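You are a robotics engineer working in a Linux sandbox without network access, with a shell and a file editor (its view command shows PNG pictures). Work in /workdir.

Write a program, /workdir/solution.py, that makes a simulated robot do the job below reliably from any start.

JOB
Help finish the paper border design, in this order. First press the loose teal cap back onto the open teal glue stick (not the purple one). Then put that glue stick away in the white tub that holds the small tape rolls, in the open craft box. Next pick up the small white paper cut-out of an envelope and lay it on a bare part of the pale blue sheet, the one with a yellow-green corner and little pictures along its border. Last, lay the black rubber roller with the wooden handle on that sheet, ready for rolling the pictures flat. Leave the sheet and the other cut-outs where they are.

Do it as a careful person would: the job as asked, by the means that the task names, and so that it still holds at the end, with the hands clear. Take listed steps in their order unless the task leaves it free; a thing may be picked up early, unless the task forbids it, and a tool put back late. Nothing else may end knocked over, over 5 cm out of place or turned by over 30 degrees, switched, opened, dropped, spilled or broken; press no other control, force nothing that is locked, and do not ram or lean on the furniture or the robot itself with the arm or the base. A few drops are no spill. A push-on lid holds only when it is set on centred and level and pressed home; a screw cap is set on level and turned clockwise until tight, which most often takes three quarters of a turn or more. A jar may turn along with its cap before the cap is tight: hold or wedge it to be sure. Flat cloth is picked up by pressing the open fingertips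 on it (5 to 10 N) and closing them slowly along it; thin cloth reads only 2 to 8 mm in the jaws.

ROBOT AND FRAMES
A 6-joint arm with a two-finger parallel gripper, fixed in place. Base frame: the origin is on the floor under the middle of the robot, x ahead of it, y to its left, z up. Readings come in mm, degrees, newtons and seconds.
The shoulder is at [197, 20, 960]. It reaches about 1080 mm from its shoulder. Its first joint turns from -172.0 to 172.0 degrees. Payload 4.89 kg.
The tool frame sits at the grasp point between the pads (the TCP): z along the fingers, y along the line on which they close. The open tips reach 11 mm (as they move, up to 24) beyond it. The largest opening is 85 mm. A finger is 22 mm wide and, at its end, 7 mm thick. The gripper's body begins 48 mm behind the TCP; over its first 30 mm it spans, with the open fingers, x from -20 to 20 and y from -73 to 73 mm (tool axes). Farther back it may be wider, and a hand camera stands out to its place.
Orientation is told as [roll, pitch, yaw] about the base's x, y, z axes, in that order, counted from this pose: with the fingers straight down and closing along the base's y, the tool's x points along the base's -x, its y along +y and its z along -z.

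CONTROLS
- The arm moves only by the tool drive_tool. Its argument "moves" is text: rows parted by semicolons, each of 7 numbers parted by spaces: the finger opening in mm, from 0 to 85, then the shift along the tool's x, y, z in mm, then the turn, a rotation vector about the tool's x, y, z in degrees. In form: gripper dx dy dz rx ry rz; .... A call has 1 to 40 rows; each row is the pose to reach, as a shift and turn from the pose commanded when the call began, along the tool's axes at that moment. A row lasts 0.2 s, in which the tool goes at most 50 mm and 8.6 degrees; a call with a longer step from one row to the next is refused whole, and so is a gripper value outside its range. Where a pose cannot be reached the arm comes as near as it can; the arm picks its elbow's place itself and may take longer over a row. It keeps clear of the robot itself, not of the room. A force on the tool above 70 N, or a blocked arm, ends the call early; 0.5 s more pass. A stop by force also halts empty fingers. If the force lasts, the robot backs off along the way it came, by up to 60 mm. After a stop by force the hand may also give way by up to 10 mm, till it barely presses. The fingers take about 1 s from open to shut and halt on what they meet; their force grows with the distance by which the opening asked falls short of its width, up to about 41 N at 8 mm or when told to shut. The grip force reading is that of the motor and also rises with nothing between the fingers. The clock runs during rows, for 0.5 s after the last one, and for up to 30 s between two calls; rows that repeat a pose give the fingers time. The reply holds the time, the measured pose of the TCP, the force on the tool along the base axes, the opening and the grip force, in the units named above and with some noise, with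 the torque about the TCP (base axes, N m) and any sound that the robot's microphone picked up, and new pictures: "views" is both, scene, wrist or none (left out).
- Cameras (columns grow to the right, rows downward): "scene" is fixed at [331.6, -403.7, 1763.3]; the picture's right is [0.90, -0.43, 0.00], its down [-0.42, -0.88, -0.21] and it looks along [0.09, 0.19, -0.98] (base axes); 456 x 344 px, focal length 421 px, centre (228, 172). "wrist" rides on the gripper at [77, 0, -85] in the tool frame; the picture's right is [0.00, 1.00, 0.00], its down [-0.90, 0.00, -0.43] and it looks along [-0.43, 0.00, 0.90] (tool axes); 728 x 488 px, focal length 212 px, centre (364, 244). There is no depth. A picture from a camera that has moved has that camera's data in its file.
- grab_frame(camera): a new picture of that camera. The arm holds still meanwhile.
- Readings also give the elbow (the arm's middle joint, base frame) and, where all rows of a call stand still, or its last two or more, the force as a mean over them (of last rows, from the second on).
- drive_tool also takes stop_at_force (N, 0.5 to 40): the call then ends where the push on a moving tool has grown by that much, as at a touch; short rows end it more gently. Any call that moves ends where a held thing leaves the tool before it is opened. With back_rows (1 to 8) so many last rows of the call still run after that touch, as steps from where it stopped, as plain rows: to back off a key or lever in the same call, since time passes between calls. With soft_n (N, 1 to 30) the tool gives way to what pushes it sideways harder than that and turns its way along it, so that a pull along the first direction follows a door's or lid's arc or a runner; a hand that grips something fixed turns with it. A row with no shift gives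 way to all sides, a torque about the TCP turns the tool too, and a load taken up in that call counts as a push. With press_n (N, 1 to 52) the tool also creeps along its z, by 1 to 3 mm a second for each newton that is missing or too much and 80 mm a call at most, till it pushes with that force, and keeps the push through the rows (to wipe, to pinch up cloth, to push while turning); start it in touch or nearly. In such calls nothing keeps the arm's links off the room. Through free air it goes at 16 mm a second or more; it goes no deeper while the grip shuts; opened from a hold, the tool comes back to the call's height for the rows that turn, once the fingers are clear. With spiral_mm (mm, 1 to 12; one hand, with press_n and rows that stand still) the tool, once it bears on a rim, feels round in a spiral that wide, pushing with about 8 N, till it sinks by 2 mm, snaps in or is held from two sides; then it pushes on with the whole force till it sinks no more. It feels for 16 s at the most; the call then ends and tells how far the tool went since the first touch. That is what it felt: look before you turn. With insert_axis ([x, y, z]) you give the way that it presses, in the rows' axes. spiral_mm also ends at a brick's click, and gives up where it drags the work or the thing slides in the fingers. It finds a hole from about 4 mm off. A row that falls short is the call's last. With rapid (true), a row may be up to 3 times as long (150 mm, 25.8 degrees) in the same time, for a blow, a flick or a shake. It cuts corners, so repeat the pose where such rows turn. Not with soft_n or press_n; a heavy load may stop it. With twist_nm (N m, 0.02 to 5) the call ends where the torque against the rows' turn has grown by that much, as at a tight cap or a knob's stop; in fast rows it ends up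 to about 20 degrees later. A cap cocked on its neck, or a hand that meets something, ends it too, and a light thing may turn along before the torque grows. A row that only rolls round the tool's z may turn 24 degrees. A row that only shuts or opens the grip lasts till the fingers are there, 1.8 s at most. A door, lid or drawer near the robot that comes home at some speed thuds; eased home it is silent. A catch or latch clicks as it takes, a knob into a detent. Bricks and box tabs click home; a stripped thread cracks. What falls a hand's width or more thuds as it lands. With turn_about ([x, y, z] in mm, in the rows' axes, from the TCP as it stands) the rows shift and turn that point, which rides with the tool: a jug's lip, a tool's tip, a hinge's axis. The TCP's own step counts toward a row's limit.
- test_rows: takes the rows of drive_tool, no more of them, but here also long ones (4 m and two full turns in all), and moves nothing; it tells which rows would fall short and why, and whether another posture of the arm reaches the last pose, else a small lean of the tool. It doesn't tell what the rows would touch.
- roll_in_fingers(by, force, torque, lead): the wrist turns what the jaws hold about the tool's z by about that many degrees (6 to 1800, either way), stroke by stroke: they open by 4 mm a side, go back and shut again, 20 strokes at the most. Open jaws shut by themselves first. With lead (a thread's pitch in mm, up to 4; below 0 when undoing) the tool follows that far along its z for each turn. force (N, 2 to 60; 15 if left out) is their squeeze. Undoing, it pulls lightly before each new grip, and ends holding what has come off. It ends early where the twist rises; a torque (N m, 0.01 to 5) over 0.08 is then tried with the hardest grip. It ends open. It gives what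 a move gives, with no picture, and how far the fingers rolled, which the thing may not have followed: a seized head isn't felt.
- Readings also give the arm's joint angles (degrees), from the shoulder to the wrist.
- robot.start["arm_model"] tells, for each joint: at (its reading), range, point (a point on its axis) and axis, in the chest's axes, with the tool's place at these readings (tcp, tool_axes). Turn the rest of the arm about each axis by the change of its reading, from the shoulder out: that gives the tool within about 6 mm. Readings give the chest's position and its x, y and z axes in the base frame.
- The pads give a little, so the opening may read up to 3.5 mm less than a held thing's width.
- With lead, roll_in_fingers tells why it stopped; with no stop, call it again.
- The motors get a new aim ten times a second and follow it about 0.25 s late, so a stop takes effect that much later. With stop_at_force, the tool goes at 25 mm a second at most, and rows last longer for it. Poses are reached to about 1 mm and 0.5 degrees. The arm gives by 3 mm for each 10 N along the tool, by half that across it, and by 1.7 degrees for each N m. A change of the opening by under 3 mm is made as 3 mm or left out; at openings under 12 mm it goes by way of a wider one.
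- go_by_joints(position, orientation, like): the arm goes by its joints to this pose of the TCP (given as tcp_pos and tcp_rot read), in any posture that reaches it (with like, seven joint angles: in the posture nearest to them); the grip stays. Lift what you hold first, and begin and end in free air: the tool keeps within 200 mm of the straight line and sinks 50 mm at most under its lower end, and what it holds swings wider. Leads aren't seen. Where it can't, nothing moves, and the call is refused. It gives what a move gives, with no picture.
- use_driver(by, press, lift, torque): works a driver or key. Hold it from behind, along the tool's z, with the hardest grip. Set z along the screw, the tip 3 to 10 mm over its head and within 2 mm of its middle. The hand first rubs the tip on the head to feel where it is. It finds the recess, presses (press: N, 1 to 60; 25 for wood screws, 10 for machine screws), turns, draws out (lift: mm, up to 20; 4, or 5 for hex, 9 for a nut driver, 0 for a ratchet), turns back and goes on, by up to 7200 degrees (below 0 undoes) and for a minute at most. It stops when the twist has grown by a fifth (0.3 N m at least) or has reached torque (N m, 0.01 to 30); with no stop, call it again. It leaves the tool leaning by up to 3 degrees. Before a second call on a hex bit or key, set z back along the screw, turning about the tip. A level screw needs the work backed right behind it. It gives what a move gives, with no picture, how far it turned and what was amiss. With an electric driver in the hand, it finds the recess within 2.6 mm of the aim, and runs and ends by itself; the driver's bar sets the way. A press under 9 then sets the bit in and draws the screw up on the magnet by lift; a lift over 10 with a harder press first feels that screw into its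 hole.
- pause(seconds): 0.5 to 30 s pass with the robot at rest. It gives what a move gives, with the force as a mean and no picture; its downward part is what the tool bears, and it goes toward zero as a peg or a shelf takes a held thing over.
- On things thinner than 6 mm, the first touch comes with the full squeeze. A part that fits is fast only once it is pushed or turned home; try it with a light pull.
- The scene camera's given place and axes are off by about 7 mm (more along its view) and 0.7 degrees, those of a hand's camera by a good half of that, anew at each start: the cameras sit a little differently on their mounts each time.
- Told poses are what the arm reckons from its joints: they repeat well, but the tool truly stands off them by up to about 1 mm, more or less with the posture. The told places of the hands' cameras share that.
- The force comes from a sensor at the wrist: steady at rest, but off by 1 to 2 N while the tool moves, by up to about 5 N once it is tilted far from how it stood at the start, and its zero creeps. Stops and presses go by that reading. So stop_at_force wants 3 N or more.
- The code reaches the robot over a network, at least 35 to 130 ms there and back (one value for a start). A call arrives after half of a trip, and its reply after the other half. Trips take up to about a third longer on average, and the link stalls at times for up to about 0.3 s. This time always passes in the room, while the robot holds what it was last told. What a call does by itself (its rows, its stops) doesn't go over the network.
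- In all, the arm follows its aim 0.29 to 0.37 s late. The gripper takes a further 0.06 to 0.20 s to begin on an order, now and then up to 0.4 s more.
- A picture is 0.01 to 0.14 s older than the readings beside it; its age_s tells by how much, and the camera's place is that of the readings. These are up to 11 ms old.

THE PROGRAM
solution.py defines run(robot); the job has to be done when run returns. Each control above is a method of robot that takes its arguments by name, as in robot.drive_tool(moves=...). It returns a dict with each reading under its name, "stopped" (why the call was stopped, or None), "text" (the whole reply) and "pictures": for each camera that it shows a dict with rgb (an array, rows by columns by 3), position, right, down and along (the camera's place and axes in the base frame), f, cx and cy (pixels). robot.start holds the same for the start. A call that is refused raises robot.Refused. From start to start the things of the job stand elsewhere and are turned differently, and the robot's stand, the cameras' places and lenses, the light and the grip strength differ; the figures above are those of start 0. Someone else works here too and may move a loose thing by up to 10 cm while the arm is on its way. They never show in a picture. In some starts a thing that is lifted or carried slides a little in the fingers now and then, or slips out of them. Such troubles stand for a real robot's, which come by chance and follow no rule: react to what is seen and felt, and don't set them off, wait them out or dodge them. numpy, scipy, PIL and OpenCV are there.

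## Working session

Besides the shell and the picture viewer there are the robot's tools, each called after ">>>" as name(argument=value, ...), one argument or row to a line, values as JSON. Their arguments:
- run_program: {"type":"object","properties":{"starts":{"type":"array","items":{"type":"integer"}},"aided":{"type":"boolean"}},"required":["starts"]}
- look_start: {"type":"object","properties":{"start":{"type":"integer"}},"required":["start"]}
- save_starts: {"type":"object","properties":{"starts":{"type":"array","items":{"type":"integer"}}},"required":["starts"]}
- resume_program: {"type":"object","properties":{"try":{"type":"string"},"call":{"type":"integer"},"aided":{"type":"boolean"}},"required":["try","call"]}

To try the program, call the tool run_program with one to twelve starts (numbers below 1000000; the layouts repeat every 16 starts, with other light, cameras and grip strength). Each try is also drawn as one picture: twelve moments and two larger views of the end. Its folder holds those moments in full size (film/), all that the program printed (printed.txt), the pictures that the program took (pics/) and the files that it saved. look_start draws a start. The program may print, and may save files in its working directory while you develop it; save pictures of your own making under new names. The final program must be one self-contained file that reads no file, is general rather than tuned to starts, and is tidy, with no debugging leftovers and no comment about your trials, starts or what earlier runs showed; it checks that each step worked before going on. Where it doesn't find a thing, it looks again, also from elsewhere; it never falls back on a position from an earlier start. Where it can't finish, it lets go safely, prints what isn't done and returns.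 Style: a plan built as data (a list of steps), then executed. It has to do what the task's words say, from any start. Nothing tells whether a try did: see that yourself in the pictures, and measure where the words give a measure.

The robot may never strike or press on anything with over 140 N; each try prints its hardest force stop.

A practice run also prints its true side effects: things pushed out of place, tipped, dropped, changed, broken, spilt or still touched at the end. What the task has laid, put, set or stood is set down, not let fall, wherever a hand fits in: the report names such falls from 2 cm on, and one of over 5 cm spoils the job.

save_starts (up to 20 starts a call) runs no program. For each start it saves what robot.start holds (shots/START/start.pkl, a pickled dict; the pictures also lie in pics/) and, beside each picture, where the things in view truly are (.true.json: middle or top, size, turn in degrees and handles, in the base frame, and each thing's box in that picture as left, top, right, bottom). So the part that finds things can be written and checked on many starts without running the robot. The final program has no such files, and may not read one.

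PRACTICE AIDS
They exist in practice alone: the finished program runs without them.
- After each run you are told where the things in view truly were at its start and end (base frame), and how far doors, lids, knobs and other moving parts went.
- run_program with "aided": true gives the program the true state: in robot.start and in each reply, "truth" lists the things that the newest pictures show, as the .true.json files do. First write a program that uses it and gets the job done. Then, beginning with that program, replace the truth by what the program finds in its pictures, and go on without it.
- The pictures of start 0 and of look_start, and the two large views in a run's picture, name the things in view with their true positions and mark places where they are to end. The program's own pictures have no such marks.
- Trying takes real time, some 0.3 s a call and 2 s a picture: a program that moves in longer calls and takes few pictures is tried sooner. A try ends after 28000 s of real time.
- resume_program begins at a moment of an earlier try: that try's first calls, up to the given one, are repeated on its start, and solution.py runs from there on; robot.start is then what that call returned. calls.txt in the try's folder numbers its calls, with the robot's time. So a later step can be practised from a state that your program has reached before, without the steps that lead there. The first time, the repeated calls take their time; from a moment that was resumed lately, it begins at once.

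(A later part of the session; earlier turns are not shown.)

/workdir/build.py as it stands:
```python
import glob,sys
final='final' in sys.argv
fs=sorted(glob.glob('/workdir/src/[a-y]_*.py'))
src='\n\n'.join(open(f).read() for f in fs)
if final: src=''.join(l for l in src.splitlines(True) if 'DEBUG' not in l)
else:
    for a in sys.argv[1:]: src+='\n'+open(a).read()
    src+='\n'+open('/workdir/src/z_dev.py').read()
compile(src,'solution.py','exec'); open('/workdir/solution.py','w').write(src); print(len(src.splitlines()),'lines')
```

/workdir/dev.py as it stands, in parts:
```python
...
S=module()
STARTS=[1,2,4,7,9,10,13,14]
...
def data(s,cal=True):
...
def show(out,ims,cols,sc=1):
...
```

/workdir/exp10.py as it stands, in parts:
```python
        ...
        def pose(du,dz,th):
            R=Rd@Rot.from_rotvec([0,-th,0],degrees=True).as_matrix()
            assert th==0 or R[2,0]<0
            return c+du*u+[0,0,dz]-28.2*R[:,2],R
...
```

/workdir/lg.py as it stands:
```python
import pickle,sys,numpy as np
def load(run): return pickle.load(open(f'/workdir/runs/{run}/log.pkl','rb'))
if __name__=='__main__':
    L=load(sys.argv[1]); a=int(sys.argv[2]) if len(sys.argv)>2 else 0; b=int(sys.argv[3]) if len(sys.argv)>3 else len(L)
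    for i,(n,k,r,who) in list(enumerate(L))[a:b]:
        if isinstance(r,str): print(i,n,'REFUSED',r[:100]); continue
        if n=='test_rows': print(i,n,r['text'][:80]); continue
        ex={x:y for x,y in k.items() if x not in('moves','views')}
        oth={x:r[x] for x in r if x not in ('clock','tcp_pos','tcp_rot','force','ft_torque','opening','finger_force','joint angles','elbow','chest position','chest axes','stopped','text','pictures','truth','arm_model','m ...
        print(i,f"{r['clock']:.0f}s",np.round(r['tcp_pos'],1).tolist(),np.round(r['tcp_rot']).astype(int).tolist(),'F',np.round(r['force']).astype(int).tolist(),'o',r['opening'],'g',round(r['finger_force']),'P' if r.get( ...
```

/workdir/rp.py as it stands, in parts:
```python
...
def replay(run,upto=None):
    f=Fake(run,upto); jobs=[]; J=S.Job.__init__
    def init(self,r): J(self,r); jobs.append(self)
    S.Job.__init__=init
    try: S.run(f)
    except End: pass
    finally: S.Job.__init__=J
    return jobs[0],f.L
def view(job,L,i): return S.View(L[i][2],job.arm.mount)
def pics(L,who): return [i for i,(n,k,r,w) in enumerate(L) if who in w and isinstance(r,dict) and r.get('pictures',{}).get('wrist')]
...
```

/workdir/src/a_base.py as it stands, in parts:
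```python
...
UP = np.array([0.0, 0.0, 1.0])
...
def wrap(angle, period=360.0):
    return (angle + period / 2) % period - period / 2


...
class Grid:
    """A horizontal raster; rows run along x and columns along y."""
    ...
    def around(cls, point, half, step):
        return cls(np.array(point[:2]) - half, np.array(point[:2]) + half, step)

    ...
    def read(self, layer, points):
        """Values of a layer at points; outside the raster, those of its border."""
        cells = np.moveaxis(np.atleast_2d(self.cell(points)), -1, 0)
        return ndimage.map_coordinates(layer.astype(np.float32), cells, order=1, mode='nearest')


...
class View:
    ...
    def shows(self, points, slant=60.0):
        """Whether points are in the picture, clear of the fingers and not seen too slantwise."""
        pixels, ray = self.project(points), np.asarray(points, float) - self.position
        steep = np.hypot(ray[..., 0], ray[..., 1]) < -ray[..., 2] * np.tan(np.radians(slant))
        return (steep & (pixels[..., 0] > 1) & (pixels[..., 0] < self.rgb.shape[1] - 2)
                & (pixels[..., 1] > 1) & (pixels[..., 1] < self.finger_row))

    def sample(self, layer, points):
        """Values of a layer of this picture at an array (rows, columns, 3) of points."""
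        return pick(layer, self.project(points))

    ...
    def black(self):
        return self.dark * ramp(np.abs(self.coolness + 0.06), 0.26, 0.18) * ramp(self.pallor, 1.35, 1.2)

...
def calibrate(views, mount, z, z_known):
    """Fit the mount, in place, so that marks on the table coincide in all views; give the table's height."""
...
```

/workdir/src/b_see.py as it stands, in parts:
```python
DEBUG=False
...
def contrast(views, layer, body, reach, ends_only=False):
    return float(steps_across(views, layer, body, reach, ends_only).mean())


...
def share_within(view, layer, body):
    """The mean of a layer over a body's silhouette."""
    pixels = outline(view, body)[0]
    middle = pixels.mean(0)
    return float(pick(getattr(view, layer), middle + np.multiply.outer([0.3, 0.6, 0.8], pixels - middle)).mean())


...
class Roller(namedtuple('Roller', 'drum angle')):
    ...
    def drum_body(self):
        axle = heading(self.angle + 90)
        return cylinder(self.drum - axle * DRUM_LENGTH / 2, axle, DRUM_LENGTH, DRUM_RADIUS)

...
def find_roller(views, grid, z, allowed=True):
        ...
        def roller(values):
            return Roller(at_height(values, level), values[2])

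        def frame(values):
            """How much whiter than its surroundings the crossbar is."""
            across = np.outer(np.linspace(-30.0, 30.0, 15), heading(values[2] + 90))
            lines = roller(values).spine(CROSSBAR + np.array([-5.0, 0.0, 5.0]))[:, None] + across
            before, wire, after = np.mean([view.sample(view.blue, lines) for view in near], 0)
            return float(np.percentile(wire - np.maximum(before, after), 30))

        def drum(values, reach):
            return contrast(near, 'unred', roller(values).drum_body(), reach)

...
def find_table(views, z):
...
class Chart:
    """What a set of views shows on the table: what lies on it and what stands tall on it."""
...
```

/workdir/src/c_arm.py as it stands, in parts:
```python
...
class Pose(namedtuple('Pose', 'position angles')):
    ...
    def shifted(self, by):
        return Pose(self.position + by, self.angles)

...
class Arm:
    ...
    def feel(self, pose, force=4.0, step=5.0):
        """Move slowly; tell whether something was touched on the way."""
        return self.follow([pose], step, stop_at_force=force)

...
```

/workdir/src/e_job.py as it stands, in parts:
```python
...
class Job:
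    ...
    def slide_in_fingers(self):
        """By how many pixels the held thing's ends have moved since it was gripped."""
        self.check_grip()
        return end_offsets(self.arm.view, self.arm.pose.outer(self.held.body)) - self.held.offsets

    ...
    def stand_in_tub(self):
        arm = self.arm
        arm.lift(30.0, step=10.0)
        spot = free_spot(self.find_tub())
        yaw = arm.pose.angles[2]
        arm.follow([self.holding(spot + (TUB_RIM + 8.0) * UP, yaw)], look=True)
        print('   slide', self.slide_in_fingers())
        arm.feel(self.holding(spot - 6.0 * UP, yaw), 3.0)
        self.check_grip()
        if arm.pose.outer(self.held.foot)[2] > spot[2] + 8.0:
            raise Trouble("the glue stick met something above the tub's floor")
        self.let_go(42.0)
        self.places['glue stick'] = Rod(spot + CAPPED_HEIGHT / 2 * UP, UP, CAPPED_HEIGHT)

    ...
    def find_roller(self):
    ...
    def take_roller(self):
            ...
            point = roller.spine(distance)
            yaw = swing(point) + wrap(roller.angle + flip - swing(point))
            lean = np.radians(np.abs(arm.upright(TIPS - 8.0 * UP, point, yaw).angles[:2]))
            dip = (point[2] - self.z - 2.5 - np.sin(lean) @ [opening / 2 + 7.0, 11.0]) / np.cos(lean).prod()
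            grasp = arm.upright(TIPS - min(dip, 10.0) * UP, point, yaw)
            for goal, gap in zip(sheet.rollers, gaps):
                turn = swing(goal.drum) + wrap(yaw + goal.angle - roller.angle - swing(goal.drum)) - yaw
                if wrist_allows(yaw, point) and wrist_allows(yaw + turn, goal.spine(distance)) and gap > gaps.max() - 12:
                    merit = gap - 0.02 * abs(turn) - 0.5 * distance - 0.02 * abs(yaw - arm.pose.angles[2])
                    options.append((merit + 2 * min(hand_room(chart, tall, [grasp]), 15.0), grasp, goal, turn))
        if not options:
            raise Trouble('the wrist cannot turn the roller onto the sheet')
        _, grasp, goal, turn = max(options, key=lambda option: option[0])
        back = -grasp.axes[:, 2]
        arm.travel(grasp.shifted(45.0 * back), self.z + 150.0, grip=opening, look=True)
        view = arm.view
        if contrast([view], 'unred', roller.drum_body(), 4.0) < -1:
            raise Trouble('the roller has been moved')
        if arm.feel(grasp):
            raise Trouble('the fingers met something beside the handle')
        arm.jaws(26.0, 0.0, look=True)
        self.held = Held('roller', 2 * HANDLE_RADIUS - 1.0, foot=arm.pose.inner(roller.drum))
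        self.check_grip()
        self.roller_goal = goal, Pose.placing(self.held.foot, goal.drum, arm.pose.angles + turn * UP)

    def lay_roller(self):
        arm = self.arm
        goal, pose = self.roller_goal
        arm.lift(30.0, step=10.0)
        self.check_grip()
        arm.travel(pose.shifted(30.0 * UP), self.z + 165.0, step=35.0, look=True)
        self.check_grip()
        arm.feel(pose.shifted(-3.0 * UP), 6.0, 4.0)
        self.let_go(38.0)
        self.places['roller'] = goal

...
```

>>> run_program(
  starts=[0,2],
)

```text
start 0: the program ran to its end; ended at 272 s after 93 calls; force stops 0; side effects: none; picture: runs/016_start0/film.png
truly, at the start (base frame, mm): glue stick middle [485.0, -355.0, 796.0], turned -90.0 degrees; tape tub middle [483.0, -97.0, 777.0], turned -86.0 degrees; envelope cut-out middle [715.0, -304.0, 750.0], its own corners [[702.0, -277.0, 750.0], [695.0, -328.0, 751.0], [728.0, -333.0, 751.0], [735.0, -281.0, 750.0]], 100% lying open; border sheet middle [563.0, 106.0, 750.0], its own corners [[446.0, 238.0, 750.0], [464.0, -41.0, 750.0], [680.0, -26.0, 750.0], [662.0, 252.0, 750.0]], 100% lying open; rubber roller middle [485.0, -561.0, 762.0], turned -152.0 degrees; glue stick cap middle [462.0, -405.0, 832.0], turned -90.0 degrees; glue stick middle [462.0, -405.0, 796.0], turned -90.0 degrees; roller drum middle [426.0, -592.0, 766.0], turned to 2.9 degrees (shut 0.0, open 360.0); glue stick paste middle [485.0, -355.0, 797.0], slid to -0.0 (shut 0.0, open 48.0); glue stick wheel middle [485.0, -355.0, 756.0], turned to -0.0 degrees (shut 0.0, open 2880.0)
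truly, at the end (base frame, mm): glue stick middle [502.0, -137.0, 804.0], turned -13.0 degrees; tape tub middle [483.0, -97.0, 777.0], turned -86.0 degrees; envelope cut-out middle [602.0, 149.0, 751.0], its own corners [[613.0, 178.0, 750.0], [570.0, 148.0, 752.0], [589.0, 120.0, 752.0], [633.0, 150.0, 750.0]], 100% lying open; border sheet middle [564.0, 106.0, 750.0], its own corners [[446.0, 237.0, 750.0], [467.0, -41.0, 750.0], [682.0, -25.0, 750.0], [661.0, 253.0, 750.0]], 100% lying open; rubber roller middle [535.0, 125.0, 763.0], turned -80.0 degrees; desk cut-out middle [555.0, 241.0, 751.0], its own corners [[519.0, 242.0, 750.0], [526.0, 234.0, 751.0], [581.0, 238.0, 751.0], [589.0, 248.0, 750.0]], 100% lying open; tulip vase cut-out middle [461.0, 176.0, 751.0], its own corners [[453.0, 197.0, 751.0], [455.0, 156.0, 750.0], [472.0, 159.0, 752.0], [466.0, 198.0, 750.0]], 100% lying open; laptop cut-out middle [474.0, 228.0, 751.0], its own corners [[449.0, 238.0, 750.0], [450.0, 213.0, 751.0], [506.0, 228.0, 750.0], [501.0, 241.0, 750.0]], 100% lying open; jacket cut-out middle [467.0, 125.0, 751.0], its own corners [[456.0, 142.0, 751.0], [461.0, 108.0, 750.0], [478.0, 119.0, 750.0], [481.0, 138.0, 752.0]], 100% lying open; roller drum middle [547.0, 59.0, 766.0], turned to 156.1 degrees (shut 0.0, open 360.0); book cut-out middle [466.0, 85.0, 751.0], its own corners [[458.0, 92.0, 751.0], [465.0, 74.0, 750.0], [475.0, 82.0, 750.0], [469.0, 98.0, 751.0]], 100% lying open; backpack cut-out middle [628.0, 238.0, 751.0], its own corners [[597.0, 248.0, 750.0], [616.0, 222.0, 751.0], [651.0, 226.0, 751.0], [655.0, 253.0, 751.0]], 100% lying open; paint marker cap middle [714.0, 35.0, 864.0], turned -56.0 degrees; whiteboard marker cap middle [730.0, 41.0, 871.0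], turned -152.0 degrees; coffee cup cut-out middle [474.0, 42.0, 751.0], its own corners [[463.0, 49.0, 751.0], [468.0, 35.0, 751.0], [481.0, 34.0, 751.0], [483.0, 48.0, 751.0]], 100% lying open; permanent marker cap middle [730.0, 24.0, 877.0], turned -90.0 degrees
truly, parts that move: roller drum turns from 0 (shut) to 360 (open) degrees: 2.9 at the start, 2.9 to 156.1 on the way, 156.1 at the end; glue stick paste slides from 0 (shut) to 48 (open) mm: -0 at the start, -0 to -0 on the way, 0 at the end; glue stick wheel turns from 0 (shut) to 2880 (open) degrees: -0 at the start, -0 to -0 on the way, -0 at the end; box lid turns from 0 (shut) to 188 (open) degrees: 188 at the start, 188 to 188 on the way, 188 at the end; box latch turns from 0 (shut) to 128 (open) degrees: 128 at the start, 128 to 128 on the way, 128 at the end; glue stick wheel turns from 0 (shut) to 2880 (open) degrees: -0 at the start, -0 to -0 on the way, -0 at the end; glue stick wheel turns from 0 (shut) to 2880 (open) degrees: -0 at the start, -0 to -0 on the way, 0 at the end; binder clip jaw turns from 0 (shut) to 35 (open) degrees: -0 at the start, -0 to -0 on the way, -0 at the end
Done: look over the table.
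Done: press the cap onto the teal glue stick.
   slide [ 0.25 -0.25]
Done: put the glue stick in the tape tub.
Done: lay the envelope on the sheet.
Trouble: the roller is not in the fingers.
Done: lay the roller on the sheet.

start 2: the program ran to its end; ended at 296 s after 104 calls; force stops 0; side effects: none; picture: runs/016_start2/film.png
truly, at the start (base frame, mm): glue stick middle [535.0, -455.0, 796.0], turned -90.0 degrees; tape tub middle [533.0, -197.0, 777.0], turned -86.0 degrees; envelope cut-out middle [765.0, -404.0, 750.0], its own corners [[752.0, -377.0, 750.0], [745.0, -428.0, 751.0], [778.0, -433.0, 751.0], [785.0, -381.0, 750.0]], 100% lying open; border sheet middle [613.0, 6.0, 750.0], its own corners [[496.0, 138.0, 750.0], [514.0, -141.0, 750.0], [730.0, -126.0, 750.0], [712.0, 152.0, 750.0]], 100% lying open; rubber roller middle [660.0, -792.0, 762.0], turned 130.0 degrees; paper tape roll middle [525.0, -207.0, 765.0], turned -90.0 degrees; paper tape roll middle [541.0, -159.0, 765.0], turned -90.0 degrees; button tub middle [601.0, -193.0, 777.0], turned -86.0 degrees; compartment box middle [588.0, -193.0, 770.0], turned -86.0 degrees; eraser middle [612.0, -215.0, 763.0], turned -82.0 degrees; box latch middle [583.0, -114.0, 779.0], turned to 128.0 degrees (shut 0.0, open 128.0); button middle [581.0, -143.0, 765.0], turned 160.0 degrees; button middle [589.0, -157.0, 762.0], turned -150.0 degrees; box lid middle [598.0, -328.0, 769.0], turned to 188.0 degrees (shut 0.0, open 188.0); button middle [596.0, -142.0, 762.0], turned -100.0 degrees; binder clip jaw middle [638.0, -173.0, 760.0], turned to -0.0 degrees (shut 0.0, open 35.0)
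truly, at the end (base frame, mm): glue stick middle [550.0, -237.0, 804.0], turned -69.0 degrees; tape tub middle [533.0, -197.0, 777.0], turned -86.0 degrees; border sheet middle [613.0, 6.0, 750.0], its own corners [[496.0, 138.0, 750.0], [514.0, -141.0, 750.0], [730.0, -126.0, 750.0], [712.0, 152.0, 750.0]], 100% lying open; rubber roller middle [660.0, -792.0, 762.0], turned 130.0 degrees; felt pen cap middle [819.0, -67.0, 894.0], turned 89.0 degrees; felt pen cap middle [819.0, -85.0, 888.0], turned 39.0 degrees; felt pen cap middle [808.0, -50.0, 886.0], turned 139.0 degrees; gel pen cap middle [808.0, -103.0, 882.0], turned -8.0 degrees; ballpoint pen cap middle [794.0, -113.0, 876.0], turned -53.0 degrees; permanent marker cap middle [780.0, -77.0, 877.0], turned -90.0 degrees; whiteboard marker cap middle [780.0, -59.0, 871.0], turned -152.0 degrees; paint marker cap middle [764.0, -65.0, 864.0], turned -56.0 degrees; felt pen middle [810.0, -69.0, 830.0], turned 89.0 degrees; highlighter cap middle [764.0, -85.0, 848.0], turned 59.0 degrees; felt pen middle [810.0, -84.0, 827.0], turned 39.0 degrees; felt pen middle [801.0, -55.0, 826.0], turned 139.0 degrees
truly, parts that move: box latch turns from 0 (shut) to 128 (open) degrees: 128 at the start, 128 to 128 on the way, 128 at the end; box lid turns from 0 (shut) to 188 (open) degrees: 188 at the start, 188 to 188 on the way, 188 at the end; binder clip jaw turns from 0 (shut) to 35 (open) degrees: -0 at the start, -0 to -0 on the way, -0 at the end; glue stick paste slides from 0 (shut) to 48 (open) mm: -0 at the start, -0 to -0 on the way, -0 at the end; roller drum turns from 0 (shut) to 360 (open) degrees: 2.9 at the start, 2.9 to 2.9 on the way, 2.9 at the end; glue stick wheel turns from 0 (shut)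 to 2880 (open) degrees: -0 at the start, -0 to -0 on the way, -0 at the end; glue stick wheel turns from 0 (shut) to 2880 (open) degrees: -0 at the start, -0 to -0 on the way, -0 at the end; binder clip jaw turns from 0 (shut) to 35 (open) degrees: -0 at the start, -0 to -0 on the way, -0 at the end
Done: look over the table.
Done: press the cap onto the teal glue stick.
   slide [ 0.   -0.25]
Done: put the glue stick in the tape tub.
Done: lay the envelope on the sheet.
Trouble: the roller is nowhere to be seen.
Trouble: the roller is nowhere to be seen.
Not done: lay the roller on the sheet.
```

View /workdir/runs/016_start0/film.png

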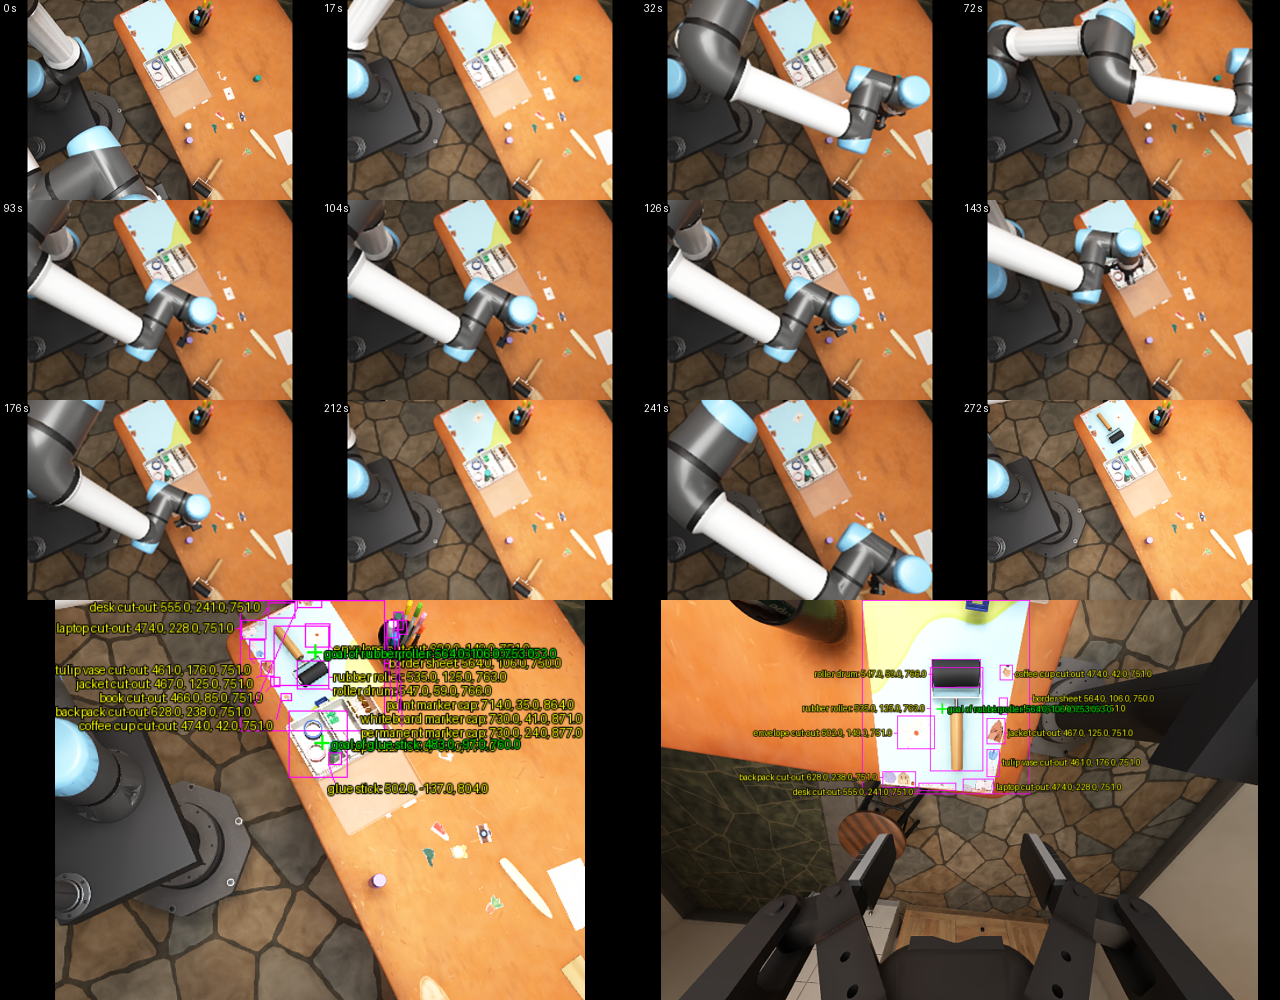

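```bash
cd /workdir && cp -r src src_016 && python3 lg.py 016_start0 35 | cut -c1-170 | sed 's/stopped in row/STOP/; s/the force on the tool changed b.//; s/<_run_code//'
```

```text
35 110s [485.6, -355.1, 881.6] [0, 0, 34] F [1, 0, -1] o 0.0 g 33     lift<press_cap
36 111s [484.7, -354.5, 901.9] [0, 0, 34] F [0, 0, -1] o 0.0 g 33     lift<press_cap
37 115s [567.8, -69.1, 915.2] [0, 0, -7] F [0, 0, -1] o 85.2 g 0 P    look<close_look<locate<find_tub
38 119s [642.5, -337.9, 924.9] [0, 0, -55] F [0, 0, 0] o 85.2 g 0 P    look<look_about<close_look<locate<locate
39 122s [414.4, -498.9, 923.8] [0, 0, -55] F [1, 0, 0] o 85.2 g 0 P    look<look_about<close_look<locate<locate
40 126s [485.2, -355.0, 883.0] [0, 0, -90] F [0, 0, 0] o 50.4 g 0 P    take_standing<take_stick
41 128s [484.8, -353.5, 835.2] [0, 0, -90] F [0, 0, 0] o 50.4 g 0   {'stop_at_force': 4.0}  feel<take_standing<take_stick
42 130s [484.8, -353.4, 835.3] [0, 0, -90] F [0, 0, 0] o 25.6 g 41 P    jaws<take_standing<take_stick
43 132s [484.7, -353.1, 865.3] [0, 0, -90] F [0, 0, -1] o 25.6 g 41     lift<stand_in_tub
44 136s [557.6, -113.2, 914.0] [0, 0, -13] F [0, 0, -1] o 25.6 g 41 P    look<close_look<locate<find_tub<stand_in
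45 138s [500.9, -136.4, 899.9] [0, 0, -13] F [1, 0, -1] o 25.6 g 41 P    stand_in_tub
46 142s [500.7, -136.2, 842.7] [0, 0, -13] F [1, 0, 1] o 25.6 g 41  STOP 14: {'stop_at_force': 3.0}  feel<stand_in_tub
47 143s [500.6, -136.1, 842.6] [0, 0, -13] F [0, 0, 0] o 42.4 g 0     jaws<let_go<stand_in_tub
48 145s [500.4, -136.0, 887.6] [0, 0, -13] F [0, 0, -1] o 42.4 g 0     lift<let_go<stand_in_tub
49 147s [575.7, -153.2, 934.3] [0, 0, -13] F [0, 0, -1] o 84.8 g 0 P    look<check_stick
50 153s [790.2, -321.6, 899.2] [0, 0, -13] F [1, 0, 0] o 84.8 g 0 P    look<close_look<locate<find_envelope<sli
51 156s [632.6, -390.9, 925.0] [0, 0, -13] F [0, 0, -1] o 84.8 g 0 P    look<way_to_edge<slide_envelope
52 158s [633.4, -251.4, 924.4] [0, 0, -13] F [0, 0, -1] o 84.8 g 0 P    look<way_to_edge<slide_envelope
53 160s [525.9, -321.1, 924.2] [0, 0, -13] F [0, 1, -1] o 84.8 g 0 P    look<way_to_edge<slide_envelope
54 164s [716.8, -294.3, 818.8] [0, 0, -8] F [0, 0, 0] o 40.4 g 0 P    slide_envelope
55 165s [716.7, -294.9, 784.2] [0, 0, -8] F [0, 0, 0] o 0.0 g 29     slide_envelope
56 166s [716.7, -294.9, 784.3] [0, 0, -8] F [0, 0, 0] o 0.0 g 29     jaws<slide_envelope
57 168s [716.8, -295.1, 774.5] [0, 0, -8] F [0, 0, 1] o 0.0 g 29  STOP 5:  {'stop_at_force': 3.0}  feel<slide_envelope
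58 176s [500.7, -330.6, 774.6] [0, 0, -90] F [2, 0, 4] o 0.0 g 29   {'press_n': 4.0}  slide_envelope
59 179s [418.9, -324.1, 774.8] [0, 0, -90] F [2, 1, 4] o 0.0 g 29   {'press_n': 4.0}  slide_envelope
60 180s [418.2, -323.9, 798.1] [0, 0, -90] F [0, 0, -1] o 0.0 g 29     lift<slide_envelope
61 183s [419.3, -401.3, 899.2] [0, 0, -90] F [0, 0, -1] o 85.2 g 0 P    look<close_look<locate<find_envelope<sli
62 test_rows every row is in reach
63 187s [334.7, -339.6, 764.6] [80, 0, -74] F [0, -2, 1] o 24.0 g 0     take_envelope
64 190s [372.2, -330.1, 758.2] [80, 0, -75] F [0, -2, 1] o 24.0 g 0   {'stop_at_force': 4.0}  feel<take_envelope
65 192s [372.1, -330.2, 758.2] [80, 0, -75] F [0, -2, 1] o 1.2 g 41     jaws<take_envelope
66 194s [372.2, -330.0, 783.2] [80, 0, -75] F [0, -2, 1] o 1.2 g 41     lift<take_envelope
67 test_rows every row is in reach
68 199s [575.4, 128.2, 794.4] [52, 0, -44] F [0, 0, 0] o 1.2 g 41     lay_envelope
69 201s [574.9, 128.2, 777.5] [52, 0, -44] F [-1, 0, 1] o 1.2 g 41   {'stop_at_force': 3.0}  feel<lay_envelope
70 203s [574.9, 128.2, 777.5] [52, 0, -44] F [-1, 0, 1] o 12.4 g 0     jaws<lay_envelope
71 205s [548.0, 101.8, 777.7] [52, 0, -44] F [0, 0, 0] o 12.4 g 0     lay_envelope
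72 208s [547.4, 102.2, 919.4] [0, 0, -44] F [0, 0, -1] o 12.4 g 0     lay_envelope
73 212s [673.2, 174.5, 913.9] [0, 0, 16] F [0, 0, 0] o 85.2 g 0 P    look<check_envelope
74 217s [539.2, -534.5, 954.3] [0, 0, 5] F [0, 0, 0] o 85.2 g 0 P    look<look_about<close_look<locate<find_r
75 219s [546.1, -594.1, 955.7] [0, 0, 5] F [1, 0, 0] o 85.2 g 0 P    look<look_about<close_look<locate<find_r
76 226s [505.8, -565.8, 913.4] [0, 0, -113] F [1, 0, 0] o 38.4 g 0     take_roller
77 228s [492.4, -555.9, 821.2] [0, 0, -152] F [1, 0, 0] o 38.4 g 0 P    take_roller
78 231s [491.6, -555.6, 777.1] [0, 0, -152] F [1, 1, 0] o 38.4 g 0   {'stop_at_force': 4.0}  feel<take_roller
79 233s [491.6, -555.6, 777.1] [0, 0, -152] F [1, 0, 0] o 0.0 g 33 P    jaws<take_roller
80 236s [491.9, -556.2, 984.6] [0, 0, -152] F [1, 0, -1] o 0.0 g 33     clear_hand
81 241s [527.9, -538.7, 962.2] [0, 0, -34] F [0, 1, 0] o 84.8 g 0     look<look_about<close_look<locate<find_r
82 243s [539.1, -532.4, 954.2] [0, 0, 6] F [1, 0, 0] o 84.8 g 0 P    look<look_about<close_look<locate<find_r
83 245s [545.4, -593.4, 954.9] [0, 0, 6] F [0, 1, -1] o 84.8 g 0 P    look<look_about<close_look<locate<find_r
84 250s [463.3, -626.5, 821.5] [0, 0, -11] F [0, 0, 0] o 38.0 g 0 P    take_roller
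85 252s [463.5, -626.6, 777.2] [0, 0, -10] F [1, 0, 0] o 38.0 g 0   {'stop_at_force': 4.0}  feel<take_roller
86 254s [463.4, -626.7, 777.3] [0, 0, -10] F [0, 0, 0] o 20.8 g 40 P    jaws<take_roller
87 256s [463.3, -626.2, 806.4] [0, 0, -10] F [0, 0, -2] o 20.8 g 41     lift<lay_roller
88 263s [534.2, 133.5, 808.5] [0, 0, 100] F [1, 0, -2] o 20.8 g 41 P    lay_roller
89 265s [533.5, 133.5, 795.6] [0, 0, 100] F [1, 0, -1] o 20.8 g 41  STOP 6:  {'stop_at_force': 6.0}  feel<lay_roller
90 267s [533.5, 133.5, 795.6] [0, 0, 100] F [1, 0, 0] o 38.4 g 0     jaws<let_go<lay_roller
91 268s [533.6, 133.6, 840.4] [0, 0, 100] F [1, 1, -1] o 38.4 g 0     lift<let_go<lay_roller
92 271s [521.5, 190.0, 964.5] [0, 0, 100] F [0, 0, 0] o 85.2 g 0 P    look<check_roller
93 272s [521.6, 189.7, 984.5] [0, 0, 100] F [0, 1, -1] o 85.2 g 0     clear_hand
```

```bash
cd /workdir && cat > t1.py <<'E'
from rp import *
L=lg.load('016_start0'); ims=[L[i][2]['pictures']['wrist']['rgb'][:400,114:614] for i in (75,77,84,86,88,92)]
L=lg.load('016_start2'); I=pics(L,'find_r'); print(I); ims+=[L[i][2]['pictures']['wrist']['rgb'][:400,114:614] for i in (I[0],I[1])]
show('v/a.png',ims,4,.85)
E
python3 t1.py; python3 lg.py 016_start2 68 84 | cut -c1-170
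```

```text
[75, 76, 77, 78, 79, 80, 81, 82, 83, 84, 85, 86, 87, 88, 90, 91, 92, 93, 94, 95, 96, 97, 98, 99, 100, 101, 102, 103]
68 194s [554.9, 105.8, 794.7] [52, 0, -141] F [2, -2, -1] o 1.7 g 23     lay_envelope<_run_code
69 196s [553.0, 105.4, 778.8] [52, 0, -141] F [2, -2, -1] o 1.7 g 23   {'stop_at_force': 3.0}  feel<lay_envelope
70 197s [553.0, 105.4, 778.8] [52, 0, -141] F [3, -2, -1] o 12.5 g 0     jaws<lay_envelope<_run_code
71 200s [529.8, 135.1, 778.6] [52, 0, -141] F [3, -1, -2] o 12.5 g 0     lay_envelope<_run_code
72 203s [529.0, 135.2, 920.0] [0, 0, -141] F [0, 0, 0] o 12.5 g 0     lay_envelope<_run_code
73 208s [626.0, 98.8, 916.3] [0, 0, -23] F [0, 0, 0] o 85.3 g 0     look<check_envelope
74 210s [651.0, 90.0, 915.3] [0, 0, 9] F [-1, 1, 0] o 85.3 g 0 P    look<check_envelope
75 214s [775.5, -45.1, 1015.5] [0, 0, -2] F [0, 1, 0] o 85.3 g 0 P    look<survey<locate<find_roller<take_roll
76 216s [905.3, -54.2, 1015.8] [0, 0, -2] F [0, 1, 0] o 85.3 g 0 P    look<survey<locate<find_roller<take_roll
77 219s [858.9, -279.9, 1014.8] [0, 0, -12] F [0, 1, 0] o 85.3 g 0 P    look<survey<locate<find_roller<take_roll
78 221s [691.1, -218.2, 1015.8] [0, 0, -12] F [0, 0, 0] o 85.3 g 0 P    look<survey<locate<find_roller<take_roll
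79 224s [603.0, -374.1, 1015.6] [0, 0, -22] F [0, 1, 0] o 85.3 g 0 P    look<survey<locate<find_roller<take_roll
80 226s [753.4, -482.9, 1014.4] [0, 0, -22] F [0, 0, 0] o 85.3 g 0 P    look<survey<locate<find_roller<take_roll
81 229s [595.0, -650.5, 1015.5] [0, 0, -31] F [0, 1, 0] o 85.3 g 0 P    look<survey<locate<find_roller<take_roll
82 231s [516.5, -547.3, 1015.7] [0, 0, -32] F [0, 0, 0] o 85.3 g 0 P    look<survey<locate<find_roller<take_roll
83 236s [516.7, -547.4, 994.8] [0, 0, -31] F [0, 1, 0] o 85.3 g 0 P    look<survey<locate<find_roller<take_roll
```

View /workdir/v/a.png

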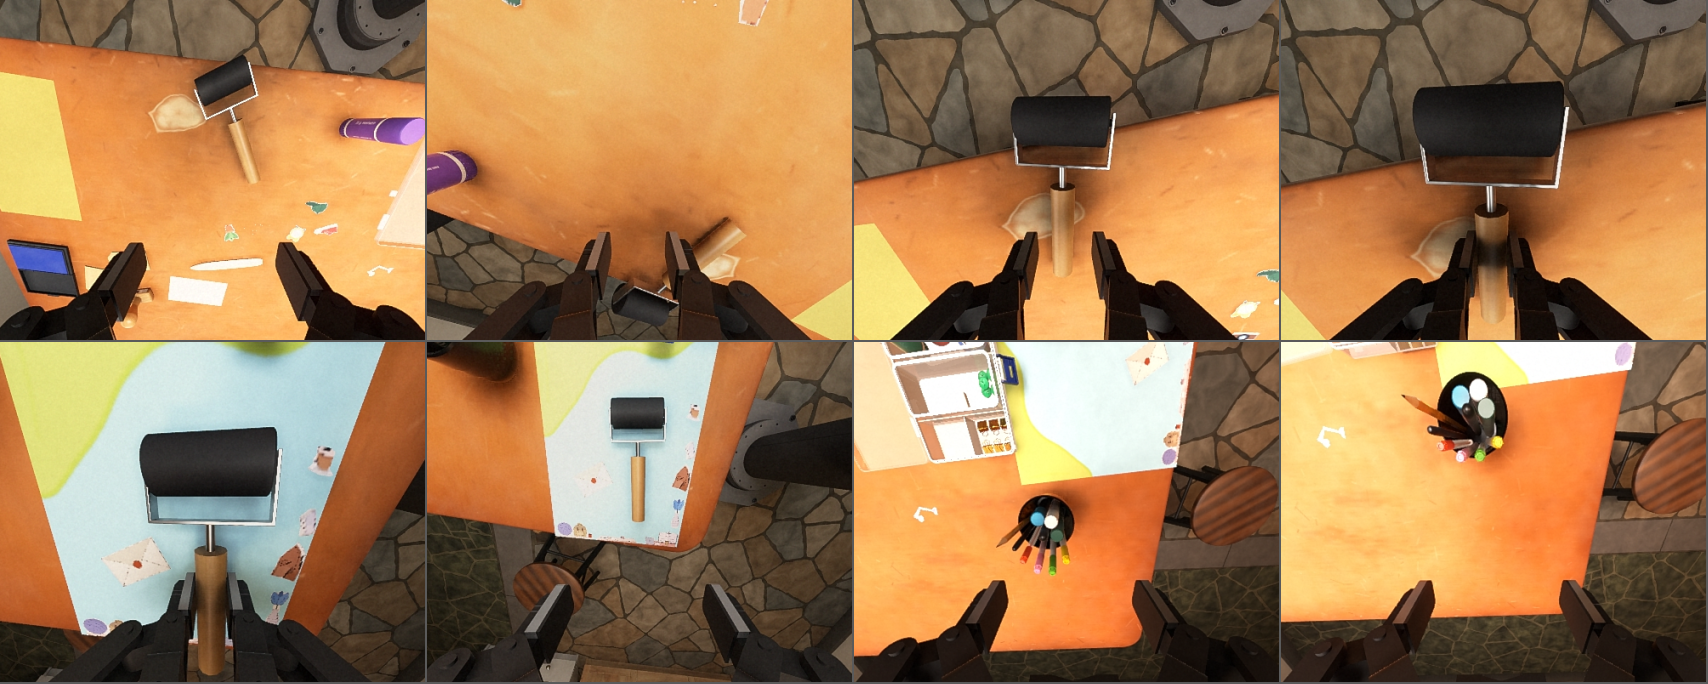

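```bash
cd /workdir && cat > t1.py <<'E'
from rp import *
job,L=replay('016_start2',13)
S.DEBUG=True
print(job.table, job.places)
print(S.find_roller(job.views,job.chart.grid,job.z,job.chart.top))
p=np.array([617,-741,766.])
ims=[]
for v in job.views[:2]+[view(job,L,81)]:
    print(v.shows(p)); ims+=[v.rgb[:340], v.black[:340]]
show('v/a.png',ims,2,.7)
E
python3 t1.py
```

```text
Done: look over the table.
Table(edge=Flat(centre=array([ 4.51183544e+02, -5.52540483e-14,  7.50300000e+02]), angle=np.float64(180.0)), depth=np.float64(662.0), sides=(np.float64(-146.56205584029018), np.float64(911.4379441597099))) {'roller': None}
    rol [ 618. -741.  314.] -0.33 0.46 -0.04
    rol [769. -66. 350.] 0.0 0.2 0.001
    rol [1094.  152.   90.] -0.01 0.2 -0.003
    rol [446.  22.  -1.] -0.01 0.14 -0.004
    rol [447.  60. 180.] -0.01 0.13 -0.006
    rol [1045.  153.  271.] 0.01 0.2 0.011
    rol [ 618. -741.  314.] -0.33 0.46 -0.039
    rol [531. 152.  90.] -0.01 0.08 -0.005
None
False
True
True
```

View /workdir/v/a.png

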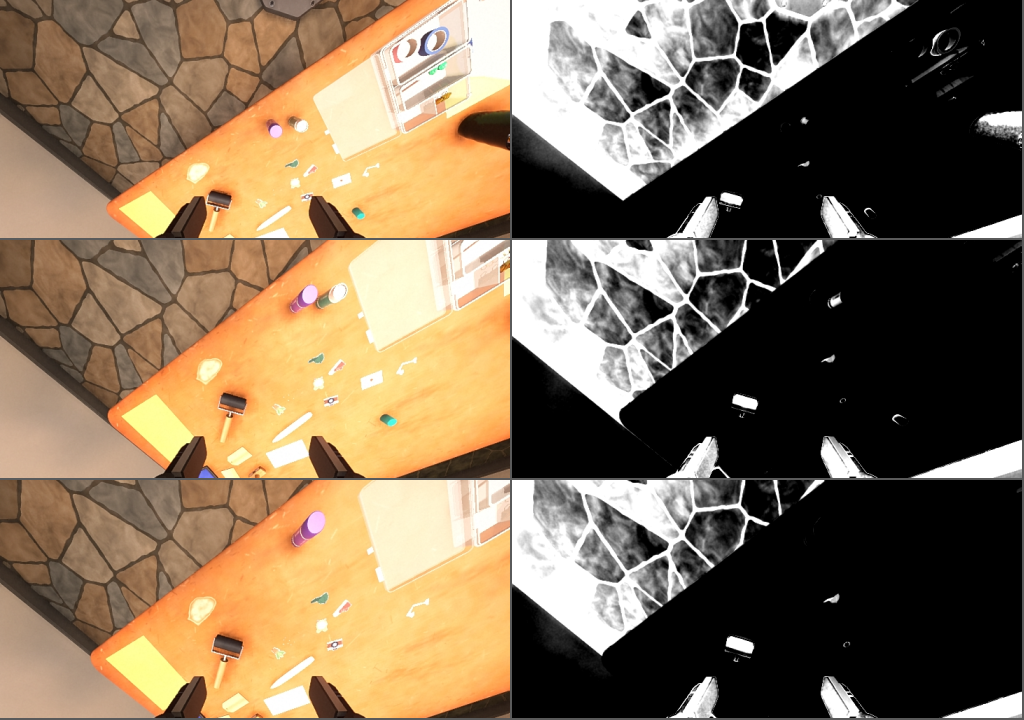

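```bash
cd /workdir && python3 - <<'E'
p='src/b_see.py'; s=open(p).read()
s=s.replace('''"""How much whiter than its surroundings the crossbar is."""''','''"""How much the shiny crossbar stands out, lighter or darker than its surroundings."""''')
s=s.replace("""            before, wire, after = np.mean([view.sample(view.blue, lines) for view in near], 0)
            return float(np.percentile(wire - np.maximum(before, after), 30))
""","""            marks = []
            for view in near:
                before, wire, after = np.moveaxis([view.sample(layer, lines) for layer in (view.blue, view.unred)], 1, 0)
                marks.append(np.percentile(wire - np.maximum(before, after), 30, axis=1).max())
            return float(np.mean(marks))
""")
open(p,'w').write(s)
p='src/e_job.py'; s=open(p).read()
s=s.replace("""        view = arm.view
        if contrast([view], 'unred', roller.drum_body(), 4.0) < -1:
""","""        if share_within(arm.view, 'dark', roller.drum_body()) < 0.7:
""")
s=s.replace("merit = gap - 0.02 * abs(turn) - 0.5 * distance - 0.02 * abs(yaw - arm.pose.angles[2])","merit = gap - 0.02 * abs(turn) - 0.5 * distance - 0.04 * flip")
s=s.replace("arm.feel(pose.shifted(-3.0 * UP), 6.0, 4.0)","arm.feel(pose.shifted(-0.5 * UP), 16.0, 3.0)")
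s=s.replace("        print('   slide', self.slide_in_fingers())\n","        if DEBUG or 1: print('   slide', self.slide_in_fingers())\n")
open(p,'w').write(s)
E
cat > t1.py <<'E'
from rp import *
job,L=replay('016_start2',13); print(job.places)
job,L=replay('016_start0',13); print(job.places)
for I,i in (((74,75),77),((82,83),84)):
    r=S.find_roller([view(job,L,k) for k in I],S.Grid.around([430,-600],170,2.),job.z); print(r,S.share_within(view(job,L,i),'dark',r.drum_body()))
print(S.find_roller([view(job,L,92)],S.Grid.around([540,60],120,2.),job.z))
for s in STARTS:
    V,T,o,m=data(s,False); vs=V['survey']+V['cal'][:3]; S.calibrate(vs,m,750.,True); tb=S.find_table(vs,750.); ch=S.Chart(vs,tb,750.)
    r=S.find_roller(vs,ch.grid,750.,ch.top); print(s,m.round(1),r and (r.drum[:2]-T['roller drum'][0]['centre'][:2]).round(1),r and round(S.wrap(r.angle-T['rubber roller'][0].get('turn',T['rubber roller'][0].get('yaw',0))-180)))
E
python3 t1.py; python3 build.py
```

```text
Done: look over the table.
{'roller': Roller(drum=array([ 617.99146158, -740.6357633 ,  766.3       ]), angle=np.float64(313.54898496411727))}
Done: look over the table.
{'roller': Roller(drum=array([ 426.40572185, -591.78736547,  765.6       ]), angle=np.float64(28.0844702352714))}
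Roller(drum=array([ 426.3298655 , -591.60458911,  765.6       ]), angle=np.float64(27.89595732709322)) 0.8099932074546814
Roller(drum=array([ 389.26409173, -613.49443158,  765.6       ]), angle=np.float64(349.6473591738513)) 1.0
Roller(drum=array([546.84864461,  59.87911025, 765.6       ]), angle=np.float64(99.88291200005368))
1 [ 3.6 -4.5 -9.4 -0.2  0.1 -0.1] [ 1.5 -0.4] 0
2 [ 0.5 -2.8 -1.6  0.1  0.1  0.2] [ 0.4 -0.4] 0
4 [-3.  -1.6  2.2  0.3  0.   0.4] [0.5 1.2] 0
7 [ 3.3  0.6 -1.9 -0.2  0.3  0.4] [ 0. -1.] 0
9 [-4.4  0.8  3.1  0.3  0.2  0.5] [2.1 1.1] -1
10 [-1.6  3.8  5.6 -0.4  0.3 -0. ] [0.3 0.1] 0
13 [ 0.8  1.5 -0.5  0.4 -0.2  0. ] [-0.6 -2. ] -1
14 [-0.1 -0.8 -2.2  0.1 -0.   0.6] [1.6 0.1] 1
1724 lines
```

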